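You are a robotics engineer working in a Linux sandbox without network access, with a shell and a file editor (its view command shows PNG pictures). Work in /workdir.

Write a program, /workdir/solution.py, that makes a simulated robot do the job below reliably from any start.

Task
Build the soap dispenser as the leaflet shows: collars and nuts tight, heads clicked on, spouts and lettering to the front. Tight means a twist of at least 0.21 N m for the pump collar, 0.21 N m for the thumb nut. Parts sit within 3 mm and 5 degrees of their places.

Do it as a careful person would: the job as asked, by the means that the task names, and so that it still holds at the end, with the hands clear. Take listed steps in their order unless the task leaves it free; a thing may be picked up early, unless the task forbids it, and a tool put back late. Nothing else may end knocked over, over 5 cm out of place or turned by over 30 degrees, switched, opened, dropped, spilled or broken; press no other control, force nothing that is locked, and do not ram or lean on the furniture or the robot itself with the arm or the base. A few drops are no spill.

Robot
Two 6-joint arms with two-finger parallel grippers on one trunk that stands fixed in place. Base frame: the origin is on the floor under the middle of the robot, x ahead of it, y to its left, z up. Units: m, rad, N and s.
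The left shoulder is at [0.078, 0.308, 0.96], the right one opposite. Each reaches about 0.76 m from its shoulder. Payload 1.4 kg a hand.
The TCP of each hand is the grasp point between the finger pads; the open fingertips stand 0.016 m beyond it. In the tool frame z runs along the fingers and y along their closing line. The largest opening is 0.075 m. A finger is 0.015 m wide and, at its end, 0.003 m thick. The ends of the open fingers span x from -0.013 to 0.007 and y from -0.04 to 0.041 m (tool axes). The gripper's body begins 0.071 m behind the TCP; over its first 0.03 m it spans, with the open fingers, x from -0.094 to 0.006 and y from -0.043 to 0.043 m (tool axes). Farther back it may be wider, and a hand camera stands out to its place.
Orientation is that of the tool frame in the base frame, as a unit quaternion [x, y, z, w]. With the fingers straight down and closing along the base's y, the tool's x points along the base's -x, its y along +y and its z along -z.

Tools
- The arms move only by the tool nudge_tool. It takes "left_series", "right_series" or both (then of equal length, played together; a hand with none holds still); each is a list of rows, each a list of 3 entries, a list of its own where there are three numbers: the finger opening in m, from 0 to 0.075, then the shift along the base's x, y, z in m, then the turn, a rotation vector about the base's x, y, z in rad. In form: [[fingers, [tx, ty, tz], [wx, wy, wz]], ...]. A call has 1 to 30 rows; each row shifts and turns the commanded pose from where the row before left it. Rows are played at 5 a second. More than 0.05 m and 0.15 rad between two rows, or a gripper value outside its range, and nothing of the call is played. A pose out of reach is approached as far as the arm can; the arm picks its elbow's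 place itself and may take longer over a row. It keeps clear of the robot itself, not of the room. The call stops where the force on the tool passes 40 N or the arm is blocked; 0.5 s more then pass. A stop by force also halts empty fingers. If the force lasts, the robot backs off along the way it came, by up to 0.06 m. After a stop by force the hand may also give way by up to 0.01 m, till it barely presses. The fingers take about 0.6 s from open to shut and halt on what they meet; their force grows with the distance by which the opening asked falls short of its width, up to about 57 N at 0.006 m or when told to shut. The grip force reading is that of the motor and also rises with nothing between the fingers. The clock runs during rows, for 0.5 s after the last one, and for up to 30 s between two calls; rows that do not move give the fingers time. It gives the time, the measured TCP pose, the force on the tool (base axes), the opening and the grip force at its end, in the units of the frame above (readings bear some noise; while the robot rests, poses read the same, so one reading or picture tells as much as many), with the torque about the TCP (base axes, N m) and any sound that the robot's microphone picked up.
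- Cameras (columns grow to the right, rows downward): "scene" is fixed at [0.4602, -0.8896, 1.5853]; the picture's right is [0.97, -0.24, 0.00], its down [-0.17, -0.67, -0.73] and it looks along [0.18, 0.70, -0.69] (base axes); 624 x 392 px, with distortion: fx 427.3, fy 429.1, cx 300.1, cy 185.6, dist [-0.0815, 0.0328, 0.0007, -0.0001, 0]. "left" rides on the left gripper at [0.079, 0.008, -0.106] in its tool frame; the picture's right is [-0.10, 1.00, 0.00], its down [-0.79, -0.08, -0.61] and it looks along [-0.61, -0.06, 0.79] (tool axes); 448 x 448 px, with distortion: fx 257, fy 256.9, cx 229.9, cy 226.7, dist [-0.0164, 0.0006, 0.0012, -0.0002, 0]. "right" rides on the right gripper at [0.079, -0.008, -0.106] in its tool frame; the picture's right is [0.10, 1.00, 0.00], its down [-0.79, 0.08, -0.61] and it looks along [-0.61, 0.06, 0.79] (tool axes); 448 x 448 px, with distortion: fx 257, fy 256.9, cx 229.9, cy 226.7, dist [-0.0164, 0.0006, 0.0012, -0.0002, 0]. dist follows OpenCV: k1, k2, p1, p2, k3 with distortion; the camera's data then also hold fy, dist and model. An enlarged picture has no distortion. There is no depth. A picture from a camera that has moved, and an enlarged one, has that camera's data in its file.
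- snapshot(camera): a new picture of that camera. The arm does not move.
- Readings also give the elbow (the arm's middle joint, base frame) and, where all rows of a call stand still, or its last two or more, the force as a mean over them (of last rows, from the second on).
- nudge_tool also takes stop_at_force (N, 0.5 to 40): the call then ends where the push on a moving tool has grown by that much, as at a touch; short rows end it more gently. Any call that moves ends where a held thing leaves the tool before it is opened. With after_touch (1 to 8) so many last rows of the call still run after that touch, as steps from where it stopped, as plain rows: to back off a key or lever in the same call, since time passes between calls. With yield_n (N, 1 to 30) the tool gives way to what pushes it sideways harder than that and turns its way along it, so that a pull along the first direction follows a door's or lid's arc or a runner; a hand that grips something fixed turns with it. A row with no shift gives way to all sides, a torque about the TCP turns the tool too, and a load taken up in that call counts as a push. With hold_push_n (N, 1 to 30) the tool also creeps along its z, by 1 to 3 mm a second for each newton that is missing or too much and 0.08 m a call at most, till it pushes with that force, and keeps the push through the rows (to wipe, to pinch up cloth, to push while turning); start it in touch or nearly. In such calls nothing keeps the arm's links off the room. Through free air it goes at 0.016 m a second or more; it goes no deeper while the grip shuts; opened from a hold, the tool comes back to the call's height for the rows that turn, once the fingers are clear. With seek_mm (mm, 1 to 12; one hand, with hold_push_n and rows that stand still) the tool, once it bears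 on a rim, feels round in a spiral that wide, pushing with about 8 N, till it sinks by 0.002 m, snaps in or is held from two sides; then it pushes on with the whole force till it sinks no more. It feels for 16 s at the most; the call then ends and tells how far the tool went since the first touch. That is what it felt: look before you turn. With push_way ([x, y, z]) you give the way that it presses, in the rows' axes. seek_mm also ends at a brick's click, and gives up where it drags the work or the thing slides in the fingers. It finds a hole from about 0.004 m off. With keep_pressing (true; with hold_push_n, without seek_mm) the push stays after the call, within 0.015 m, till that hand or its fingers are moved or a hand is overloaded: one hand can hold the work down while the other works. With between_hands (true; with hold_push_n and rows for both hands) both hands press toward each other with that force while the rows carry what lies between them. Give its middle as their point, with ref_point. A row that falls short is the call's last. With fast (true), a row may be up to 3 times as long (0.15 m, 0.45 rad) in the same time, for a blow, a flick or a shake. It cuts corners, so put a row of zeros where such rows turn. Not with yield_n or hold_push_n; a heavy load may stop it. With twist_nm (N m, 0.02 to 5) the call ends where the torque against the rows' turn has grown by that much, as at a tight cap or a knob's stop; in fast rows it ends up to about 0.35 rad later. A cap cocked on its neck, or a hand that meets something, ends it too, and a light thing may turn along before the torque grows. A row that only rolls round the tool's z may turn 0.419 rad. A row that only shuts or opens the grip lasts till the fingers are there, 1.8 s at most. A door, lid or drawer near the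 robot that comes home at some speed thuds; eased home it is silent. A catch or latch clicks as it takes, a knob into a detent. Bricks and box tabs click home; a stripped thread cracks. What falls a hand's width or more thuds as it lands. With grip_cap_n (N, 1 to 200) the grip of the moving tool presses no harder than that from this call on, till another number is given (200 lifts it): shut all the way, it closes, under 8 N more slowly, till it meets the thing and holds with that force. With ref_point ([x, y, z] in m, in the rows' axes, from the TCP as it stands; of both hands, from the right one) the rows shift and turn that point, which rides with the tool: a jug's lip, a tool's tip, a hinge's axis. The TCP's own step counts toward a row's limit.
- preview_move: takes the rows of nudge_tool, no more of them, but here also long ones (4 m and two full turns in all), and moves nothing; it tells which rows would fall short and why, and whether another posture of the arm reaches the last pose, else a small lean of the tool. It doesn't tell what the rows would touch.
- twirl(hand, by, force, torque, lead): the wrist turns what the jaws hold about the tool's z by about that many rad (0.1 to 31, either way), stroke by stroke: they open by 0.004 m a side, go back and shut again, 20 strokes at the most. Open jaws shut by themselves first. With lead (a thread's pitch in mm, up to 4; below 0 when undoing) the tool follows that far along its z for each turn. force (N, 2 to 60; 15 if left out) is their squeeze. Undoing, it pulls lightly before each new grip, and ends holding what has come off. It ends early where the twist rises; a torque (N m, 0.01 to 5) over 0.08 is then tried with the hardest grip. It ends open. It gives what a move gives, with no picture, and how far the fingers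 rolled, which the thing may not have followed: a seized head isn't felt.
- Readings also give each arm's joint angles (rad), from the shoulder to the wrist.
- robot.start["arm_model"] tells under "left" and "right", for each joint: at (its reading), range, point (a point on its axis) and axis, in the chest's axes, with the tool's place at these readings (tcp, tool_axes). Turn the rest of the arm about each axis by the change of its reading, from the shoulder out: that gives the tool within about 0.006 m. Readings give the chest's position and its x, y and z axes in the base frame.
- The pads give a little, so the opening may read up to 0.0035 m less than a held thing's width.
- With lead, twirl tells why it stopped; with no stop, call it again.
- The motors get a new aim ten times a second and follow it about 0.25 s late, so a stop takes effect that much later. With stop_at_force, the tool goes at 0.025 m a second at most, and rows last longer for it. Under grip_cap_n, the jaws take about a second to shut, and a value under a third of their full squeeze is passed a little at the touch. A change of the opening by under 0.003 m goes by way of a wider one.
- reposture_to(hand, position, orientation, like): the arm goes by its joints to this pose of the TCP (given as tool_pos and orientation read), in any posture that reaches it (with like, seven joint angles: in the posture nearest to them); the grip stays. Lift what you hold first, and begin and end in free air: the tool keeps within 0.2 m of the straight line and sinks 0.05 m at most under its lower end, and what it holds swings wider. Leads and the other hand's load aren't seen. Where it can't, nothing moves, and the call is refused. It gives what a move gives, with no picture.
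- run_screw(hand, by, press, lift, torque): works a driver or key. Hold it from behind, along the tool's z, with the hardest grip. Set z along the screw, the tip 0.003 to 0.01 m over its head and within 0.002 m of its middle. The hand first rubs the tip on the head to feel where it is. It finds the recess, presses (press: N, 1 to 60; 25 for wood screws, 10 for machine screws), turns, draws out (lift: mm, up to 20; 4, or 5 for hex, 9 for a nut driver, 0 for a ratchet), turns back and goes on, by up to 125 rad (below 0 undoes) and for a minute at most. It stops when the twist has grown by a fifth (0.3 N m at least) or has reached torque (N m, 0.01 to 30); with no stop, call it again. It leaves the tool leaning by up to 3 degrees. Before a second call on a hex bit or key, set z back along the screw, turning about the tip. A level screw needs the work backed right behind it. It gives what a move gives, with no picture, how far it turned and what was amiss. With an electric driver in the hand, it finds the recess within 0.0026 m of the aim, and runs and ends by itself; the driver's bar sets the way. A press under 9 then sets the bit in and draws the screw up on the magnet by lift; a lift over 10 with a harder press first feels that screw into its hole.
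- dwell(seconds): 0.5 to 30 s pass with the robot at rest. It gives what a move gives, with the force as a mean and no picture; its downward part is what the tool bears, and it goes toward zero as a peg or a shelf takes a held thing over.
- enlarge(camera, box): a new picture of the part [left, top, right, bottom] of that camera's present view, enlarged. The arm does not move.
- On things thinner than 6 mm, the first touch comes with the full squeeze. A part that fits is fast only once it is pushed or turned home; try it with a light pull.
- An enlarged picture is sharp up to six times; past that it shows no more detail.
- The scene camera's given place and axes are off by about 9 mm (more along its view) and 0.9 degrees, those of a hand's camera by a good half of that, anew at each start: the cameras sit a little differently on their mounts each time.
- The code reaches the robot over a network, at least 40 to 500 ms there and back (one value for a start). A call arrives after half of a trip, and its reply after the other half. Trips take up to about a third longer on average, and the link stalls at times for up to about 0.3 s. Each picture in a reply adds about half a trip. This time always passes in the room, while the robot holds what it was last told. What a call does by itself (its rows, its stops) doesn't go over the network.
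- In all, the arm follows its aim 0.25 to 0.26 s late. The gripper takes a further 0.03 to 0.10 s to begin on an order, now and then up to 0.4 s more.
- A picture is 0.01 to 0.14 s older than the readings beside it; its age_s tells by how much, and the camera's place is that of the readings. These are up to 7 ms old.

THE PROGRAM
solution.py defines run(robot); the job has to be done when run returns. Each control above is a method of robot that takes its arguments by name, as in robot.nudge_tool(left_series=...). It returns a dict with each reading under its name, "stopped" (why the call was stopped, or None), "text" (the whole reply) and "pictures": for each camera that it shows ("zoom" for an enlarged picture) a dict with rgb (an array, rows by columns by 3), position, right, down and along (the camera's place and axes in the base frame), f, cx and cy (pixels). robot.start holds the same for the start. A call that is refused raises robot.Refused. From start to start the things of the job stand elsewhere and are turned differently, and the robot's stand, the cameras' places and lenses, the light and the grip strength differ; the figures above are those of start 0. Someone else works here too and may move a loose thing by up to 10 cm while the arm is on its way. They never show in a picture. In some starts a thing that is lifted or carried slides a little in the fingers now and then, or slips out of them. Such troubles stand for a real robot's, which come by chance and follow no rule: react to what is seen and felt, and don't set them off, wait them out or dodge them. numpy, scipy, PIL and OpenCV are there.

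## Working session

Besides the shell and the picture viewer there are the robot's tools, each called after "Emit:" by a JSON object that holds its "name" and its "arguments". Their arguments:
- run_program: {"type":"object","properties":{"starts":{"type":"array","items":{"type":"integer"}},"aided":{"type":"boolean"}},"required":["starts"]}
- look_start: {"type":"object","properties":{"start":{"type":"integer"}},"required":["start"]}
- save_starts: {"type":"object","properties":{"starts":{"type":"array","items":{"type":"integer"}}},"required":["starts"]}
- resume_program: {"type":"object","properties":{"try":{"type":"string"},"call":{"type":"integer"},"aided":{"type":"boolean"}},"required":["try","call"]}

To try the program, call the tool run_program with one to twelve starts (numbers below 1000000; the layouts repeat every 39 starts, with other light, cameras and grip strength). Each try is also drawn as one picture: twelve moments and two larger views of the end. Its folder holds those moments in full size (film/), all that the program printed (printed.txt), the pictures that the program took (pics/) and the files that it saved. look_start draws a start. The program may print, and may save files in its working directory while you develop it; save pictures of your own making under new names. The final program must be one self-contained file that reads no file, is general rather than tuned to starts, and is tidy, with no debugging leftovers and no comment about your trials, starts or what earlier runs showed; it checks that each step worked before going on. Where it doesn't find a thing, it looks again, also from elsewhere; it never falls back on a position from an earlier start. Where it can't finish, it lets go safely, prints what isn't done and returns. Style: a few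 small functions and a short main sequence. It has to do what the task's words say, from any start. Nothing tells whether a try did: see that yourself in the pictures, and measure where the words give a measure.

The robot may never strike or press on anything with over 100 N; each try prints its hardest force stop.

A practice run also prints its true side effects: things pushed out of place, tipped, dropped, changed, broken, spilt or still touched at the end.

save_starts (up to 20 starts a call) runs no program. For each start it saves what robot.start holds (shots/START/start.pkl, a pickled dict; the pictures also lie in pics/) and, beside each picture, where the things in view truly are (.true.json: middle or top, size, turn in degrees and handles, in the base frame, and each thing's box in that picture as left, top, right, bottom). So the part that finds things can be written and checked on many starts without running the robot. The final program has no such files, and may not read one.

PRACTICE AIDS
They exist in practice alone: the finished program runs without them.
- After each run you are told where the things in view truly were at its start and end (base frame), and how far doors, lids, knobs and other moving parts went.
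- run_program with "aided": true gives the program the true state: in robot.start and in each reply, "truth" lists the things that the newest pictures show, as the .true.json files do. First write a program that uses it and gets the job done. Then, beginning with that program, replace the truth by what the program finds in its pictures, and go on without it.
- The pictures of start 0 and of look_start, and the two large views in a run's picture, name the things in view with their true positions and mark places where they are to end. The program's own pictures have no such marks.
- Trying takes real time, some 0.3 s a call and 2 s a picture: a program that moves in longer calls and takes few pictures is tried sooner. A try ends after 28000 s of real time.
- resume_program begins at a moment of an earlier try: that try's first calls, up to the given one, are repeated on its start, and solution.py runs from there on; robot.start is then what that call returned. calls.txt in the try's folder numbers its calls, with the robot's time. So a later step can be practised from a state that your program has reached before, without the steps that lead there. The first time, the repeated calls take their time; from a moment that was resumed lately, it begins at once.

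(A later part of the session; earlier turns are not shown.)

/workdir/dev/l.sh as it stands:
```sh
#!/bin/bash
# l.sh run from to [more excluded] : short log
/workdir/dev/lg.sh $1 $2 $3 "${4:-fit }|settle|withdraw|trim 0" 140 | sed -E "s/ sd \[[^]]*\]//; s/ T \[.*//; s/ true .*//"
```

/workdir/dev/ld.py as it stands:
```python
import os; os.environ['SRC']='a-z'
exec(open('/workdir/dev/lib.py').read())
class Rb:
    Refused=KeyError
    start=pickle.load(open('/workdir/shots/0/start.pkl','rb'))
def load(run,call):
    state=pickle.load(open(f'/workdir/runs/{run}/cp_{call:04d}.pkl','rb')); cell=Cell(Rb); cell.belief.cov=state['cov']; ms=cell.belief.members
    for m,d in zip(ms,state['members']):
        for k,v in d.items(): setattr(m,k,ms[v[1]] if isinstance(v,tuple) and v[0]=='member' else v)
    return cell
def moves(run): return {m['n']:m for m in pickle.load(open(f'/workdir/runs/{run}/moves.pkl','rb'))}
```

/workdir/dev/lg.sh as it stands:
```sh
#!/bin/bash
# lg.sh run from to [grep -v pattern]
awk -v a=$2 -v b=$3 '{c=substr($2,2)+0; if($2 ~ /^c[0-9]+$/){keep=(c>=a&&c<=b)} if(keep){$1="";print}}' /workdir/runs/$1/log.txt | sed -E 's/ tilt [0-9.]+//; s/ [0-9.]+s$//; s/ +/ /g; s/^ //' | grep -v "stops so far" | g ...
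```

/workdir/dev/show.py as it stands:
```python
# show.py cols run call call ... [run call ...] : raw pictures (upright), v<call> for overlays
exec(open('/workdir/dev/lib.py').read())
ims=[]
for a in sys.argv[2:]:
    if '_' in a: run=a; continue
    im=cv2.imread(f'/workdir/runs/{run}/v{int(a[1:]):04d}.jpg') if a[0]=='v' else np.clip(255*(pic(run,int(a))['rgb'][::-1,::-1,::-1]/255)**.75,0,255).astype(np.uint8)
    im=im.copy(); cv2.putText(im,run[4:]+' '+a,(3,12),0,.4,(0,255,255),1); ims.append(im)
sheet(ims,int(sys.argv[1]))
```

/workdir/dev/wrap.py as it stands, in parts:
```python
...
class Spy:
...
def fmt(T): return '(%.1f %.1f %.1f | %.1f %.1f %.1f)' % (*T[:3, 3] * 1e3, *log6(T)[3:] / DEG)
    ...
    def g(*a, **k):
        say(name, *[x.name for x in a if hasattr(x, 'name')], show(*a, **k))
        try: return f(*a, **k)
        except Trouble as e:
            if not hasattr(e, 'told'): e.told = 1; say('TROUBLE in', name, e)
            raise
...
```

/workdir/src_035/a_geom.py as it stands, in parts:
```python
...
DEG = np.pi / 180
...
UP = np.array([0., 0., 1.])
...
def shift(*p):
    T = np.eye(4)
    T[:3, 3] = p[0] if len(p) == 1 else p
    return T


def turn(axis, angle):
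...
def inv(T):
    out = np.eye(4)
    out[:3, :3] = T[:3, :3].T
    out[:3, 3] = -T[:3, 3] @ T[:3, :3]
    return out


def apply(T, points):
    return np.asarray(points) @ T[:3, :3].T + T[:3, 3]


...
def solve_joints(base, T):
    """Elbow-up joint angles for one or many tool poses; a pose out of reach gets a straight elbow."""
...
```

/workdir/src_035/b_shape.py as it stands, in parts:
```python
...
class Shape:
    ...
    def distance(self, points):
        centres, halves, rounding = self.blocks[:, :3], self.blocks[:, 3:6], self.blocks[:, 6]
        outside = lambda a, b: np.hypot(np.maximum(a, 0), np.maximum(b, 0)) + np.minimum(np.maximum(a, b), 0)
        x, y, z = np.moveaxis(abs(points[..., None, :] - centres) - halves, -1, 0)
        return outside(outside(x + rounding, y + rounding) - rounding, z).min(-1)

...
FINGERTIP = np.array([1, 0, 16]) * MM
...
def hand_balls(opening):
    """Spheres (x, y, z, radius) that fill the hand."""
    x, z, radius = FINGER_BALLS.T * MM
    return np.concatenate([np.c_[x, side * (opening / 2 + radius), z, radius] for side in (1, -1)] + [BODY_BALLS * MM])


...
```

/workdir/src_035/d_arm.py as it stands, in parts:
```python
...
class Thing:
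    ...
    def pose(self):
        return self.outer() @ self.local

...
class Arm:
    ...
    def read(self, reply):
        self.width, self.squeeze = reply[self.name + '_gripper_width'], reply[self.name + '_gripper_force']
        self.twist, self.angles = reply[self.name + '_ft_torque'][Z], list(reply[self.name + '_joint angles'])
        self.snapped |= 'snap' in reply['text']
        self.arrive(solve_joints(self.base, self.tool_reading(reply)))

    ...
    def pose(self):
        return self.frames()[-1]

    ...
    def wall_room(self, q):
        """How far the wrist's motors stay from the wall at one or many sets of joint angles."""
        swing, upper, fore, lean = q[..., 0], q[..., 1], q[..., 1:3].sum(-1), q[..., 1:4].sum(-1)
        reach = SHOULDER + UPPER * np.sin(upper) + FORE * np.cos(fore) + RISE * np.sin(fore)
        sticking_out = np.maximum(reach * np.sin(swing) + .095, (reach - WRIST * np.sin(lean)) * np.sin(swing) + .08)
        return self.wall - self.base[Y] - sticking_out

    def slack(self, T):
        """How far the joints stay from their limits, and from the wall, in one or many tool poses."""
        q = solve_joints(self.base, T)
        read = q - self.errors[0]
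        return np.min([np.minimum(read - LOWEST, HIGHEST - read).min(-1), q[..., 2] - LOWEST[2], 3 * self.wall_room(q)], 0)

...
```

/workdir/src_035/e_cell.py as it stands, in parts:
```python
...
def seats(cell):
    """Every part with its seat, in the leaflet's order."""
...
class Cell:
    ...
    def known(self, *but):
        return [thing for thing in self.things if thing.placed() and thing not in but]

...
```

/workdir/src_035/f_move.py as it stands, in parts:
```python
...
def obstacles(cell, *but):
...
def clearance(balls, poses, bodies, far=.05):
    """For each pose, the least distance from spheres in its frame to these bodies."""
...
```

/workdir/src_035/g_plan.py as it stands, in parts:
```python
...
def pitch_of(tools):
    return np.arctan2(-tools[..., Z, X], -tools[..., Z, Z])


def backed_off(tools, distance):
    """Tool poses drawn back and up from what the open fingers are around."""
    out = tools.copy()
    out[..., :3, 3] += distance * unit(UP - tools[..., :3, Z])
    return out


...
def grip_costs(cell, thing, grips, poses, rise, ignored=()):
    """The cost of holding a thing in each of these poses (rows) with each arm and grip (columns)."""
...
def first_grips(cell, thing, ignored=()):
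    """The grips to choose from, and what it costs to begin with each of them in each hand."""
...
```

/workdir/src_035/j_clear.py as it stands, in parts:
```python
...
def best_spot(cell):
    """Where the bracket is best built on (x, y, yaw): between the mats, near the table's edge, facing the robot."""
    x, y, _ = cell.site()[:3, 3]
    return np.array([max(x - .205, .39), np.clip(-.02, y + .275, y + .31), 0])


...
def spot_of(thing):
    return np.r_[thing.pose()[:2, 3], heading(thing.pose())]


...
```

View /workdir/dev/v.png

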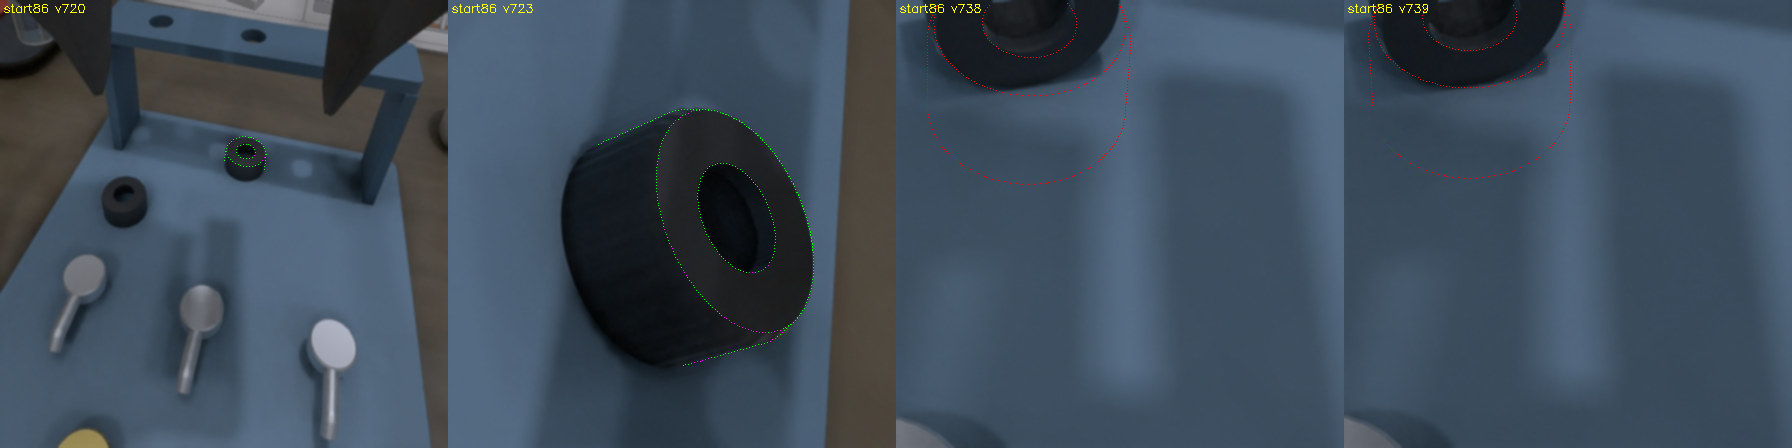

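```bash
cd /workdir; sed -n 95,131p src/b_shape.py; grep -n "FINGERTIP\|^PINCH\|def hand_at" -A0 src/*.py | head; grep -n "def hand_at" -A8 src/a_geom.py; dev/l.sh 035_start86 928 1049 xxx | grep -A7 " rake" | cut -c1-140 | head -60
```

```text
        outside = lambda a, b: np.hypot(np.maximum(a, 0), np.maximum(b, 0)) + np.minimum(np.maximum(a, b), 0)
        x, y, z = np.moveaxis(abs(points[..., None, :] - centres) - halves, -1, 0)
        return outside(outside(x + rounding, y + rounding) - rounding, z).min(-1)

    def hides(self, points, eye, grow):
        """Which of these points cannot be seen from the eye when the solids are grown."""
        hidden, rays = np.zeros(len(points), bool), unit(points - eye)
        middles, radii = self.blocks[:, :3] - eye, np.linalg.norm(self.blocks[:, 3:6], axis=1) + .003
        grazed = (middles ** 2).sum(1) - (rays @ middles.T) ** 2 < radii ** 2
        for k in np.flatnonzero(grazed.any(0)):
            near, planes = grazed[:, k], self.solids[k][1]
            at_point = points[near] @ planes[:, :3].T + planes[:, 3] - grow
            at_eye = planes[:, :3] @ eye + planes[:, 3] - grow
            crossing = at_point / (at_point - at_eye + 1e-12)
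            enters = np.where(at_point > 0, np.where(at_eye > 0, 2, crossing), 0).max(1)
            leaves = np.where((at_eye > 0) & (at_point <= 0), crossing, 1).min(1)
            hidden[near] |= enters < leaves
        return hidden


# ---------------------------------------------------------------- the hand

# play widens the miss that a grip allows; spin is how far the thing may turn about its axis as it is lifted
Grip = collections.namedtuple('Grip', 'tool width cost play spin', defaults=(0., 1., 0.))
LAST_RESORT = 2.5
WIDEST = .075
PINCH = np.array([-1, 0, 9]) * MM     # the spot on the pads that meets a part
FINGERTIP = np.array([1, 0, 16]) * MM
FINGER_EDGE = np.array([(-59.7, 2.9, -47), (-17.2, .1, .1), (-4.2, 0, 14.2), (6, .1, 14.9), (6.4, 2.8, 16),
                        (6.6, 7.8, -12.6), (6.6, 15.8, -31.9)])
FINGER_BALLS = np.array([(5, 14.5, 1.5), (-3, 13, 1.5), (4.5, 6, 2), (-9, 6, 2), (4, -3, 2.5), (-6, -3, 2.5),
                         (-17, -3, 2), (3, -13, 4), (-11, -13, 4), (-26, -13, 3), (0, -30, 6), (-18, -30, 6),
                         (-40, -30, 5), (-52, -40, 7), *((x, -54, 10) for x in (-3, -24, -45, -65)), (-82, -60, 10)])
BODY_BALLS = np.array([(x, y, -93, 23) for x in (-72, -44, -16) for y in (-21, 21)] + [
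    (x, y, -78, 10) for x, ys in ((-87, range(-36, 37, 12)), (-66, (-36, 36)), (-44, (-36, 36))) for y in ys] + [
    (-44, 0, -130, 36), (-44, 0, -170, 40), (-44, 0, -225, 40), (20, 0, -125, 12), (55, 0, -120, 12), (86, 0, -114, 24)])

src/a_geom.py:116:def hand_at(point, yaw, pitch):
--
src/b_shape.py:121:PINCH = np.array([-1, 0, 9]) * MM     # the spot on the pads that meets a part
src/b_shape.py:122:FINGERTIP = np.array([1, 0, 16]) * MM
--
src/j_clear.py:149:    tools = np.array([hand_at(top, yaw, pitch * DEG) @ turn(Z, roll * DEG) @ shift(-FINGERTIP) for yaw, pitch, roll, _ in ways])
--
src/j_clear.py:166:    arm.trim(thing.pose() @ tool, FINGERTIP, 4 * CLOSE, tries=3)
116:def hand_at(point, yaw, pitch):
117-    """A tool pose: fingers down, then swung forward by pitch, with forward lying along yaw."""
118-    return shift(point) @ turn(Z, yaw) @ turn(Y, np.pi - pitch)
119-
120-
121-# ---------------------------------------------------------------- arm kinematics
122-
123-SHOULDER, UPPER, FORE, RISE, WRIST, CRANK, FINGER = .02, .264, .245, .06, .074, .044, .1663
124-AXES = Z, Y, Y, Y, X, Z
c939 rake collar 2
c940 grip 0.0 -> 0.2 0N
c942 fit r collar 2 BAD sc 0.12 tint 1.00 n 423 sur 9.0 moved (0.00 0.00 0.00 | 0.00 0.00 0.00) truth [-0.4 17.5 -6.5]
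c950 sink 18.0 3 True 7 moved (-8.70 -0.52 -21.05 | -0.97 2.48 0.19) F [-2.5, -1.2, 2.3]
c954 fit r collar 2 BAD sc 0.00 tint 0.00 n 304 sur 1.6 moved (0.00 0.00 0.00 | 0.00 0.00 0.00) truth [-34.4 -49.5 0.5]
c955 fit r collar 2 BAD sc 0.09 tint 1.00 n 92 sur 14.7 moved (0.00 0.00 0.00 | 0.00 0.00 0.00) truth [-34.4 -49.5 0.5]
c955 TROUBLE in rake the collar 2 is not where it should be
c955 FAILED collar 2 : the collar 2 is not where it should be
c955 recover
c957 grip 75.0 -> 75.2 0N
c960 grip 75.0 -> 74.9 0N
c961 lose collar 2
c961 check_bracket
c964 fit l bracket OK sc 0.32 tint 0.97 n 582 sur 0.2 moved (0.09 -0.45 0.22 | -0.11 -0.00 0.02) truth [-12.9 11. 0. ]
--
c967 rake collar 2
c968 grip 0.0 -> 0.0 19N
c970 fit r collar 2 OK sc 0.40 tint 0.82 n 348 sur 2.7 moved (2.13 -1.29 -0.09 | -0.13 0.09 -1.17) truth [-3.5 15.6 0.5]
c980 sink 18.0 3 False 9 moved (-3.18 1.23 -8.76 | -0.02 1.10 0.36) F [-3.9, -0.9, 8.9]
c984 fit r collar 2 BAD sc 0.03 tint 0.00 n 391 sur 3.9 moved (0.00 0.00 0.00 | 0.00 0.00 0.00) truth [-15.4 -57.3 0.5]
c985 fit r collar 2 BAD sc 0.03 tint 0.00 n 391 sur 2.4 moved (0.00 0.00 0.00 | 0.00 0.00 0.00) truth [-15.4 -57.3 0.5]
c985 TROUBLE in rake the collar 2 is not where it should be
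c985 FAILED collar 2 : the collar 2 is not where it should be
c985 recover
c987 grip 75.0 -> 75.2 0N
c990 grip 75.0 -> 74.5 0N
c991 lose collar 2
c991 check_bracket
c994 fit l bracket OK sc 0.31 tint 0.94 n 590 sur 0.1 moved (-0.06 -0.62 0.09 | -0.09 -0.00 -0.02) truth [-12.9 10.8 0. ]
--
c997 rake collar 2
c998 grip 0.0 -> 0.0 20N
c1000 fit r collar 2 OK sc 0.42 tint 0.82 n 345 sur 2.6 moved (3.13 -0.41 0.01 | -0.07 0.05 4.91) truth [-3.1 16.4 0.5]
c1013 sink 18.0 3 False 12 moved (-3.35 0.60 -8.65 | -0.09 1.17 0.03) F [-2.3, -0.5, 9.1]
c1017 fit r collar 2 BAD sc 0.03 tint 0.00 n 392 sur 4.1 moved (0.00 0.00 0.00 | 0.00 0.00 0.00) truth [-15.8 -57.2 0.5]
c1018 fit r collar 2 BAD sc 0.03 tint 0.00 n 390 sur 2.5 moved (0.00 0.00 0.00 | 0.00 0.00 0.00) truth [-15.8 -57.2 0.5]
c1018 TROUBLE in rake the collar 2 is not where it should be
c1018 FAILED collar 2 : the collar 2 is not where it should be
c1018 recover
c1020 grip 75.0 -> 75.2 0N
c1023 grip 75.0 -> 74.6 0N
c1024 lose collar 2
c1024 check_bracket
c1027 fit l bracket OK sc 0.32 tint 0.97 n 594 sur 0.1 moved (-0.01 -0.42 0.15 | -0.07 -0.01 -0.04) truth [-13. 10.8 0. ]
--
c1030 rake collar 2
c1031 grip 0.0 -> 0.0 11N
c1033 fit r collar 2 OK sc 0.42 tint 0.82 n 347 sur 2.1 moved (3.10 -0.83 0.04 | -0.09 0.03 -0.06) truth [-3.8 15.9 0.4]
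c1036 trim 2 (1.57 -2.22 0.92 | -0.02 -0.38 -0.35) -> (1.07 -0.93 0.01 | 0.49 -0.07 -0.05)
c1044 sink 18.0 3 False 8 moved (-3.34 0.09 -9.16 | -0.21 1.17 0.04) F [-4.8, -0.8, 9.3]
c1048 fit r collar 2 BAD sc 0.00 tint 0.00 n 367 sur 4.1 moved (0.00 0.00 0.00 | 0.00 0.00 0.00) truth [-15.5 -58.4 0.5]
c1049 fit r collar 2 BAD sc 0.00 tint 0.00 n 366 sur 2.7 moved (0.00 0.00 0.00 | 0.00 0.00 0.00) truth [-15.5 -58.4 0.5]
c1049 TROUBLE in rake the collar 2 is not where it should be
c1049 FAILED collar 2 : the collar 2 is not where it should be
```

```bash
cd /workdir; cat > dev/t1.py <<'EOF'
exec(open('/workdir/dev/ld.py').read())
cell=load('035_start86',704); M=moves('035_start86'); arm=cell.right; th=cell.collars[1]
th.local[:2,3]=[.531+.0035,-.2225-.0008]
print(M[734].keys())
for n in (724,729,734,735):
    m=M[n]; q=np.array(m['q'] if 'q' in m else 0); arm.q=q if q.ndim==1 else q[1]; T=arm.pose()
    tip=apply(T,FINGERTIP); print(n,'tip-collar',(tip-th.pose()[:3,3])*1e3,'pitch',pitch_of(T@turn(Z,-np.pi/2))/DEG,pitch_of(T@turn(Z,np.pi/2))/DEG, 'z',T[:3,Z].round(2))
    b=hand_balls(0)
    for o in cell.known():
        d=o.shape.distance(apply(inv(o.pose())@T,b[:,:3]))-b[:,3]
        if d.min()<.012: print('   ',o.name,'%.1f'%(d.min()*1e3),(b[d.argmin()]*1e3).round())
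EOF
python3 dev/t1.py
```

```text
dict_keys(['n', 'arm', 'q', 'lag', 'sag', 'way', 'width', 'squeeze', 'force', 'torque', 'held'])
724 tip-collar [-0.57  0.75 22.9 ] pitch -34.7648699550422 34.7648699550422 z [ 0.56  0.13 -0.82]
    right mat 9.2 [-44. -36. -78.  10.]
    collar 2 4.8 [ 5.  2. 14.  2.]
729 tip-collar [-3.41 -1.06 14.97] pitch -33.836534969530454 33.836534969530454 z [ 0.54  0.12 -0.83]
    right mat 9.8 [-44. -36. -78.  10.]
    collar 2 -3.1 [ 5.  2. 14.  2.]
734 tip-collar [-3.88  0.01 13.46] pitch -33.68353102555773 33.68353102555773 z [ 0.54  0.12 -0.83]
    right mat 9.9 [-44. -36. -78.  10.]
    collar 2 -4.6 [ 5.  2. 14.  2.]
735 tip-collar [-81.57 -21.25   0.  ] pitch -30.27386125777187 30.27386125777187 z [ 0.49  0.11 -0.86]
    right mat 1.7 [ 5.  2. 14.  2.]
    head 2 1.9 [-26.   3. -13.   3.]
```

```bash
cd /workdir; dev/l.sh 035_start56 84 225 | grep -i "DRAG\|plan\|park" | cut -c1-150; cat > dev/t1.py <<'EOF'
exec(open('/workdir/dev/ld.py').read())
cell=load('035_start56',168); th=cell.plates[2]; seat=cell.seats[th]
print(th.name, fmt(th.pose()) if 'fmt' in globals() else th.pose(), spot_of(cell.bracket), best_spot(cell), cell.left.wall)
goals, rise = seat.pose() @ th.shape.turns, seat.clear + .018
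grips,start=first_grips(cell,th)
on=grip_costs(cell,th,grips,goals,rise)
print(start.reshape(2,-1).round(1)); print(on.reshape(2,-1).round(1))
tools=np.array([th.pose()@g.tool for g in grips])
print(cell.left.slack(tools).round(2)); print(cell.left.slack(backed_off(tools,.06)).round(2)); print(cell.left.wall_room(solve_joints(cell.left.base,tools)).round(3))
tools=np.array([goals[0]@g.tool for g in grips])
print(cell.left.slack(tools).round(2)); print(cell.left.slack(shift(rise*UP)@tools).round(2))
for o in obstacles(cell,th):
    c=np.array([clearance(hand_balls(g.width+.012),T[None],[o])[0] for g,T in zip(grips,tools)])
    if c.min()<.005: print([t.name for t in cell.known() if t.shape is o[0]], (c*1e3).round(0))
EOF
python3 dev/t1.py
```

```text
c84 park purple refill
c84 plan purple refill left w42 z88 yaw -19 pitch 24 slack 0.86 -> yaw -10 pitch 24 slack 0.84 final
c106 park orange refill
c106 plan orange refill left w48 z88 yaw -18 pitch 12 slack 0.70 -> yaw 20 pitch 12 slack 0.34 final
c129 DRAG [-124. 75. 100.]
c129 drag
c144 DRAGGED [ 358. -204.1 -62. ] wanted [ 339.4 -213.2 -61. ]
c144 DRAG [124. 105. 140.]
c144 drag
c157 DRAGGED [ 313.3 -147.1 -31.3] wanted [ 307.2 -149.2 -31.5]
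c157 DRAG [-124. 120. 140.]
c157 drag
c168 DRAGGED [ 384. -145.8 2.2] wanted [ 393. -132.3 -1.9]
c168 park orange refill
c168 plan orange refill left w48 z88 yaw 20 pitch 24 slack 0.40 -> yaw 40 pitch 24 slack 0.25 final
c190 park orange refill
c190 plan orange refill left w48 z88 yaw 40 pitch 24 slack 0.26 -> yaw 40 pitch 24 slack 0.25 final
c214 park orange refill
c214 plan orange refill left w48 z88 yaw 39 pitch 24 slack 0.26 -> yaw 40 pitch 24 slack 0.25 final
orange plate (374.0 263.6 758.1 | 0.3 -0.2 -0.4) [ 0.38 -0.15  0.04] [ 0.39 -0.12  0.  ] 0.5918567300331605
[[0.3 0.3 0.3 0.5 0.7 1.2 2.4 2.5 2.7 4.  inf inf inf inf inf inf inf inf]
 [inf inf inf inf inf inf inf inf inf inf inf inf inf inf inf inf inf inf]]
[[inf inf inf inf inf inf inf inf inf inf inf inf inf inf inf 2.  2.  2.4]
 [4.7 3.7 3.2 4.  inf inf 2.1 2.1 3.2 inf inf inf inf inf 6.5 inf inf inf]]
[ 0.7   0.7   0.65  0.5   0.35  0.22  0.38  0.31  0.23  0.13  0.02 -0.11  0.63  0.57  0.5   0.41  0.31  0.19]
[ 0.7   0.7   0.69  0.54  0.37  0.21  0.37  0.28  0.19  0.08 -0.05 -0.19  0.62  0.54  0.46  0.35  0.23  0.1 ]
[0.23 0.23 0.23 0.23 0.23 0.23 0.22 0.24 0.26 0.29 0.32 0.34 0.25 0.23 0.21 0.18 0.16 0.14]
[-0.15 -0.15 -0.15 -0.15 -0.15  0.01 -0.65 -0.67 -0.71 -0.75 -0.79 -0.84 -0.15 -0.15 -0.15  0.35  0.7   0.93]
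[-0.15 -0.15 -0.15 -0.15 -0.15 -0.15 -0.65 -0.67 -0.71 -0.75 -0.79 -0.84 -0.15 -0.15 -0.15  0.27  0.66  0.91]
[] [41. 28. 17.  7. -0. -5. 50. 50. 50. 50. 50. 50. 50. 50. 50. 50. 50. 50.]
['bracket'] [  1.   3.   3.   4.   3.   3.   5.   5.   4.  -5. -13. -13. -10.  -1.   4.   4.   3.   3.]
```

```bash
cd /workdir; dev/l.sh 035_start81 165 255 | grep -v "trim\|grip" | cut -c1-140 | head -70
```

```text
c170 SEAT orange plate True (2.3 -1.2 16.0 | -0.3 -0.9 -0.2)
c178 sink 10.0 4 False 8 moved (-1.58 1.51 -8.08 | 0.66 0.49 0.02) F [-4.2, 4.3, 9.2]
c180 SEAT orange plate True (2.2 -0.5 9.7 | 0.2 0.2 0.0)
c183 SEAT orange plate True (1.9 4.2 19.7 | 0.4 -0.8 0.1)
c190 SEAT orange plate True (-0.7 0.3 14.4 | -0.4 -0.3 -0.4)
c193 SEAT orange plate True (0.2 -0.2 15.0 | -0.6 -0.7 -0.5)
c199 SEAT orange plate True (1.7 0.3 15.4 | -0.3 -1.1 -0.2)
c208 sink 9.4 4 False 9 moved (-0.92 1.56 -7.57 | 0.63 0.51 -0.03) F [-3.1, 6.3, 8.7]
c210 SEAT orange plate True (1.2 1.0 9.8 | 0.2 0.1 -0.1)
c213 SEAT orange plate True (1.0 2.4 16.1 | 0.6 -1.6 0.0)
c215 SEAT orange plate False (-0.6 -2.6 15.8 | -0.6 -1.1 -0.5)
c218 SEAT orange plate True (-1.1 -1.7 16.9 | -0.4 -0.3 -0.4)
c221 SEAT orange plate True (1.4 -1.7 16.1 | -0.3 -0.5 -0.2)
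c224 SEAT orange plate False (-0.1 -1.4 16.3 | -0.3 -0.3 -0.3)
c234 sink 10.7 4 False 9 moved (-1.10 0.74 -7.92 | 0.71 0.46 -0.05) F [-2.5, 4.2, 7.5]
c236 SEAT orange plate True (-3.4 -0.2 9.9 | 0.4 2.0 -0.5)
c239 SEAT orange plate True (1.0 -1.2 17.0 | 0.1 -1.2 0.1)
c242 SEAT orange plate True (1.1 -3.4 17.2 | -0.4 -1.2 -0.0)
c252 sink 11.2 4 False 10 moved (-1.26 1.98 -8.25 | 0.61 0.53 0.03) F [-2.5, 4.1, 8.5]
c254 SEAT orange plate True (-0.9 -1.8 9.7 | 0.1 0.2 -0.1)
c254 TROUBLE in enter the orange plate does not go into its seat
c254 FAILED orange plate : the orange plate does not go into its seat
c254 recover
```

```bash
cd /workdir; dev/l.sh 035_start81 140 181 xxx | cut -c1-150; dev/l.sh 035_start81 254 520 | grep  "plan\|sink\|FAILED\|CHECK" | cut -c1-130; ls runs/035_start81 | grep "^v0\(1[5-9]\|2[0-5]\)" | tr '\n' ' '
```

```text
c142 trim 6 (1.09 -0.39 -0.79 | 0.05 0.14 0.31) -> (-0.41 0.71 -1.40 | 0.24 0.79 0.20)
c143 fit r bracket OK sc 0.41 tint 1.00 n 447 sur 2.2 moved (-0.53 0.23 -0.16 | -0.02 0.08 -0.15) truth [-5.8 -6.6 1. ]
c143 fit r orange plate OK sc 0.24 tint 1.00 n 41 sur 0.1 moved (-0.05 0.10 0.04 | 0.01 0.00 0.00) truth [-4.6 -7.1 -1.4]
c144 fit l bracket OK sc 0.50 tint 1.00 n 754 sur 1.2 moved (-0.11 -0.42 -0.10 | -0.01 0.03 -0.07) truth [-5.7 -6.8 0.9]
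c144 fit l orange plate OK sc 0.55 tint 0.89 n 301 sur 29.4 moved (-0.12 0.00 0.04 | -0.00 0.04 -0.02) truth [-4.4 -7. -0.8]
c144 SEAT orange plate True (2.2 -2.1 16.9 | -0.6 -1.2 -0.1)
c145 trim 1 (-0.86 0.33 -1.94 | 0.05 0.72 0.05) -> (-0.50 -0.26 -1.19 | 0.01 0.70 -0.02)
c146 fit l bracket OK sc 0.48 tint 1.00 n 769 sur 0.3 moved (-0.02 0.29 -0.07 | 0.03 0.01 -0.02) truth [-5.7 -6.7 0.9]
c146 fit l orange plate OK sc 0.54 tint 0.89 n 301 sur 28.9 moved (-0.10 0.00 0.04 | -0.00 0.02 -0.02) truth [-4.7 -6.3 -1. ]
c146 SEAT orange plate True (1.8 -1.5 16.8 | -0.5 -1.0 -0.0)
c156 sink 10.8 4 False 10 moved (-0.71 1.44 -7.07 | 0.48 0.38 -0.03) F [-1.4, 2.0, 7.6]
c157 fit r bracket OK sc 0.41 tint 1.00 n 406 sur 0.4 moved (-0.23 0.02 -0.07 | -0.02 0.04 -0.02) truth [-5.8 -6.5 0.9]
c157 fit r orange plate BAD none moved (0.00 0.00 0.00 | 0.00 0.00 0.00) truth [-4.4 -5.7 -1. ]
c158 fit l bracket OK sc 0.51 tint 1.00 n 692 sur 0.6 moved (0.24 0.35 0.06 | 0.04 -0.04 -0.03) truth [-5.7 -6.4 0.9]
c158 fit l orange plate OK sc 0.53 tint 0.89 n 195 sur 6.3 moved (-0.71 0.01 0.26 | -0.01 0.89 -0.04) truth [-4.6 -5.9 -0.7]
c158 SEAT orange plate True (0.5 -0.4 10.0 | -0.0 0.3 -0.0)
c160 fit r bracket OK sc 0.43 tint 1.00 n 461 sur 0.3 moved (-0.19 0.08 -0.05 | -0.01 0.03 0.02) truth [-5.7 -6.3 0.9]
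c160 fit r orange plate OK sc 0.22 tint 1.00 n 40 sur 1.0 moved (0.96 0.07 -0.06 | 0.00 -0.47 0.03) truth [-4. -6.3 -0.4]
c161 fit l bracket OK sc 0.49 tint 1.00 n 786 sur 6.7 moved (1.04 -0.15 0.89 | -0.04 -0.15 0.07) truth [-5.7 -6.4 1. ]
c161 fit l orange plate OK sc 0.54 tint 0.83 n 301 sur 20.9 moved (-0.26 0.01 0.02 | -0.01 -0.00 -0.03) truth [-4.5 -6.2 -0.6]
c161 SEAT orange plate True (1.9 -0.7 19.1 | -0.1 -0.7 0.0)
c163 trim 2 (1.00 -1.80 -4.07 | -0.66 0.19 -0.02) -> (0.03 -0.35 -0.92 | -0.12 0.23 -0.13)
c164 fit l bracket OK sc 0.47 tint 1.00 n 773 sur 9.9 moved (1.25 0.09 0.98 | -0.02 -0.11 0.30) truth [-5.2 -6.4 1.1]
c164 fit l orange plate OK sc 0.55 tint 0.89 n 297 sur 21.0 moved (-0.19 0.00 0.04 | -0.00 0.05 -0.01) truth [-3.6 -5.7 -0.4]
c164 SEAT orange plate True (1.0 -1.1 15.2 | -0.3 -0.5 -0.2)
c169 trim 5 (1.22 -0.23 -0.20 | -0.11 0.19 0.16) -> (0.18 0.43 -0.68 | -0.05 0.47 0.19)
c170 fit l bracket OK sc 0.46 tint 1.00 n 764 sur 3.5 moved (-0.16 -0.62 0.10 | 0.02 0.05 0.09) truth [-5.3 -6.9 1.2]
c170 fit l orange plate OK sc 0.55 tint 0.89 n 299 sur 19.3 moved (-0.14 0.00 0.05 | -0.01 0.00 -0.02) truth [-4.4 -6.5 -0.5]
c170 SEAT orange plate True (2.3 -1.2 16.0 | -0.3 -0.9 -0.2)
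c178 sink 10.0 4 False 8 moved (-1.58 1.51 -8.08 | 0.66 0.49 0.02) F [-4.2, 4.3, 9.2]
c179 fit r bracket OK sc 0.42 tint 1.00 n 400 sur 1.2 moved (-0.48 -0.21 -0.15 | -0.02 0.01 -0.33) truth [-5.8 -7. 1.1]
c179 fit r orange plate BAD none moved (0.00 0.00 0.00 | 0.00 0.00 0.00) truth [-6.1 -5.9 -2.6]
c180 fit l bracket OK sc 0.51 tint 1.00 n 624 sur 7.6 moved (-1.19 0.87 -0.99 | 0.13 0.17 0.00) truth [-6.1 -6.6 1. ]
c180 fit l orange plate OK sc 0.52 tint 0.89 n 192 sur 4.5 moved (-0.63 0.01 0.21 | -0.01 0.85 -0.03) truth [-5.4 -6.4 -1. ]
c180 SEAT orange plate True (2.2 -0.5 9.7 | 0.2 0.2 0.0)
c254 FAILED orange plate : the orange plate does not go into its seat
c263 plan orange plate left w43 z24 yaw 1 pitch 25 slack 0.17 -> yaw -4 pitch 34 slack 1.05 final
c302 sink 10.7 4 False 10 moved (-2.30 0.88 -9.05 | 0.68 0.56 -0.18) F [-3.2, 5.1, 7.7]
c327 sink 9.5 4 False 9 moved (-1.46 0.97 -7.95 | 0.68 0.46 -0.06) F [-3.1, 5.9, 8.6]
c346 sink 8.5 4 False 8 moved (0.34 0.34 -6.59 | 0.99 0.44 0.04) F [-3.0, 5.4, 8.8]
c368 sink 9.1 4 False 10 moved (-0.64 1.02 -7.38 | 0.71 0.43 -0.08) F [-3.0, 4.3, 8.2]
c408 sink 9.8 4 False 9 moved (-1.66 1.12 -7.90 | 0.78 0.52 -0.13) F [-2.3, 4.8, 7.0]
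c437 sink 9.4 4 False 8 moved (-1.31 0.72 -7.90 | 0.69 0.55 -0.09) F [-4.2, 5.7, 9.1]
c439 FAILED orange plate : the orange plate does not go into its seat
c448 plan orange plate left w43 z23 yaw 0 pitch 25 slack 0.16 -> yaw -4 pitch 34 slack 1.04 final
c472 sink 7.3 4 False 8 moved (-0.16 0.35 -3.82 | 0.51 0.38 0.04) F [-3.2, 5.4, 7.3]
c490 sink 11.6 4 True 6 moved (-0.90 2.66 -12.35 | 0.96 0.63 0.08) F [-2.7, 3.2, 1.4]
c500 sink 8.2 2 False 9 moved (-1.92 -1.23 -3.34 | 0.78 0.31 -0.60) F [-4.3, 7.6, 6.2]
c507 CHECKPOINT orange plate
c507 plan purple plate left w44 z24 yaw 3 pitch 46 slack 0.79 -> yaw -3 pitch 45 slack 0.92 final
v0157.jpg v0158.jpg v0160.jpg v0161.jpg v0164.jpg v0170.jpg v0179.jpg v0180.jpg v0182.jpg v0183.jpg v0190.jpg v0193.jpg v0198.jpg v0199.jpg v0209.jpg v0210.jpg v0212.jpg v0213.jpg v0215.jpg v0216.jpg v0218.jpg v0220.jpg v0221.jpg v0224.jpg v0225.jpg v0235.jpg v0236.jpg v0238.jpg v0239.jpg v0242.jpg v0253.jpg v0254.jpg 
```

```bash
cd /workdir; python3 dev/show.py 4 035_start81 v157 v158 v179 v180 v209 v210 v253 v254; dev/l.sh 035_start81 100 136 xxx | cut -c1-150 | tail -22
```

```text
c114 fit l bracket OK sc 0.49 tint 1.00 n 701 sur 3.0 moved (0.16 -0.50 0.35 | -0.00 0.02 0.05) truth [-5.1 -6.2 1.1]
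c114 fit l orange plate OK sc 0.54 tint 0.83 n 299 sur 8.2 moved (-0.09 0.01 0.13 | 0.01 -0.45 -0.00) truth [-4.2 -5.6 -0.8]
c114 SEAT orange plate True (0.6 -0.2 12.7 | 0.1 -0.5 -0.3)
c122 sink 6.7 4 False 8 moved (-1.38 -0.18 -4.59 | 0.36 0.14 -0.18) F [-3.2, 4.2, 8.8]
c123 fit r bracket OK sc 0.39 tint 1.00 n 398 sur 1.6 moved (-0.52 0.65 -0.04 | 0.05 0.07 0.13) truth [-5.3 -5.7 1.1]
c123 fit r orange plate BAD none moved (0.00 0.00 0.00 | 0.00 0.00 0.00) truth [-6.6 -5.6 -2.5]
c124 fit l bracket OK sc 0.52 tint 1.00 n 616 sur 15.4 moved (-1.74 -0.67 -1.21 | 0.15 0.25 -0.17) truth [-5.8 -6.3 1. ]
c124 fit l orange plate OK sc 0.52 tint 0.89 n 196 sur 3.2 moved (-0.57 0.01 0.26 | -0.01 0.86 -0.06) truth [-5. -5.8 -0.8]
c124 SEAT orange plate True (1.1 -0.3 9.9 | 0.3 0.3 -0.4)
c126 fit r bracket OK sc 0.42 tint 0.98 n 464 sur 1.6 moved (-0.12 0.37 -0.10 | 0.02 0.06 0.01) truth [-5.7 -6. 0.9]
c126 fit r orange plate OK sc 0.22 tint 1.00 n 47 sur 6.9 moved (2.64 -0.03 -0.32 | -0.01 -1.34 0.07) truth [-3.1 -7.3 0.7]
c127 fit l bracket OK sc 0.49 tint 1.00 n 757 sur 10.5 moved (1.45 -1.60 1.57 | -0.26 -0.24 -0.04) truth [-5.9 -6.2 1. ]
c127 fit l orange plate OK sc 0.53 tint 0.83 n 302 sur 26.9 moved (-0.38 0.01 0.03 | 0.02 0.28 0.06) truth [-3.6 -6.3 -1.7]
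c127 SEAT orange plate True (0.9 3.2 15.0 | 0.8 -0.7 0.2)
c133 trim 6 (-0.28 -4.44 0.05 | -1.11 0.51 -0.24) -> (1.78 0.84 0.98 | 0.22 -0.13 0.21)
c134 fit l bracket OK sc 0.48 tint 1.00 n 773 sur 3.9 moved (-0.29 0.56 -0.58 | 0.15 0.08 0.07) truth [-5.9 -6.3 1. ]
c134 fit l orange plate OK sc 0.53 tint 0.83 n 304 sur 28.6 moved (-0.25 0.00 0.08 | 0.02 -0.05 0.06) truth [-4.2 -6.5 -1.6]
c134 SEAT orange plate True (-0.6 -2.3 15.1 | -0.6 -0.3 -0.2)
c135 trim 1 (1.58 0.97 -0.10 | 0.19 -0.02 0.23) -> (0.42 -0.34 -0.31 | -0.03 0.28 0.02)
c136 fit l bracket OK sc 0.48 tint 1.00 n 779 sur 7.3 moved (0.40 -0.22 0.05 | 0.10 0.05 0.19) truth [-5.6 -6.9 1. ]
c136 fit l orange plate OK sc 0.56 tint 0.83 n 305 sur 30.8 moved (-0.20 0.00 0.05 | -0.01 0.13 -0.04) truth [-4. -6.1 -0.9]
c136 SEAT orange plate True (-0.1 -1.1 15.8 | -0.5 -0.5 -0.3)
```

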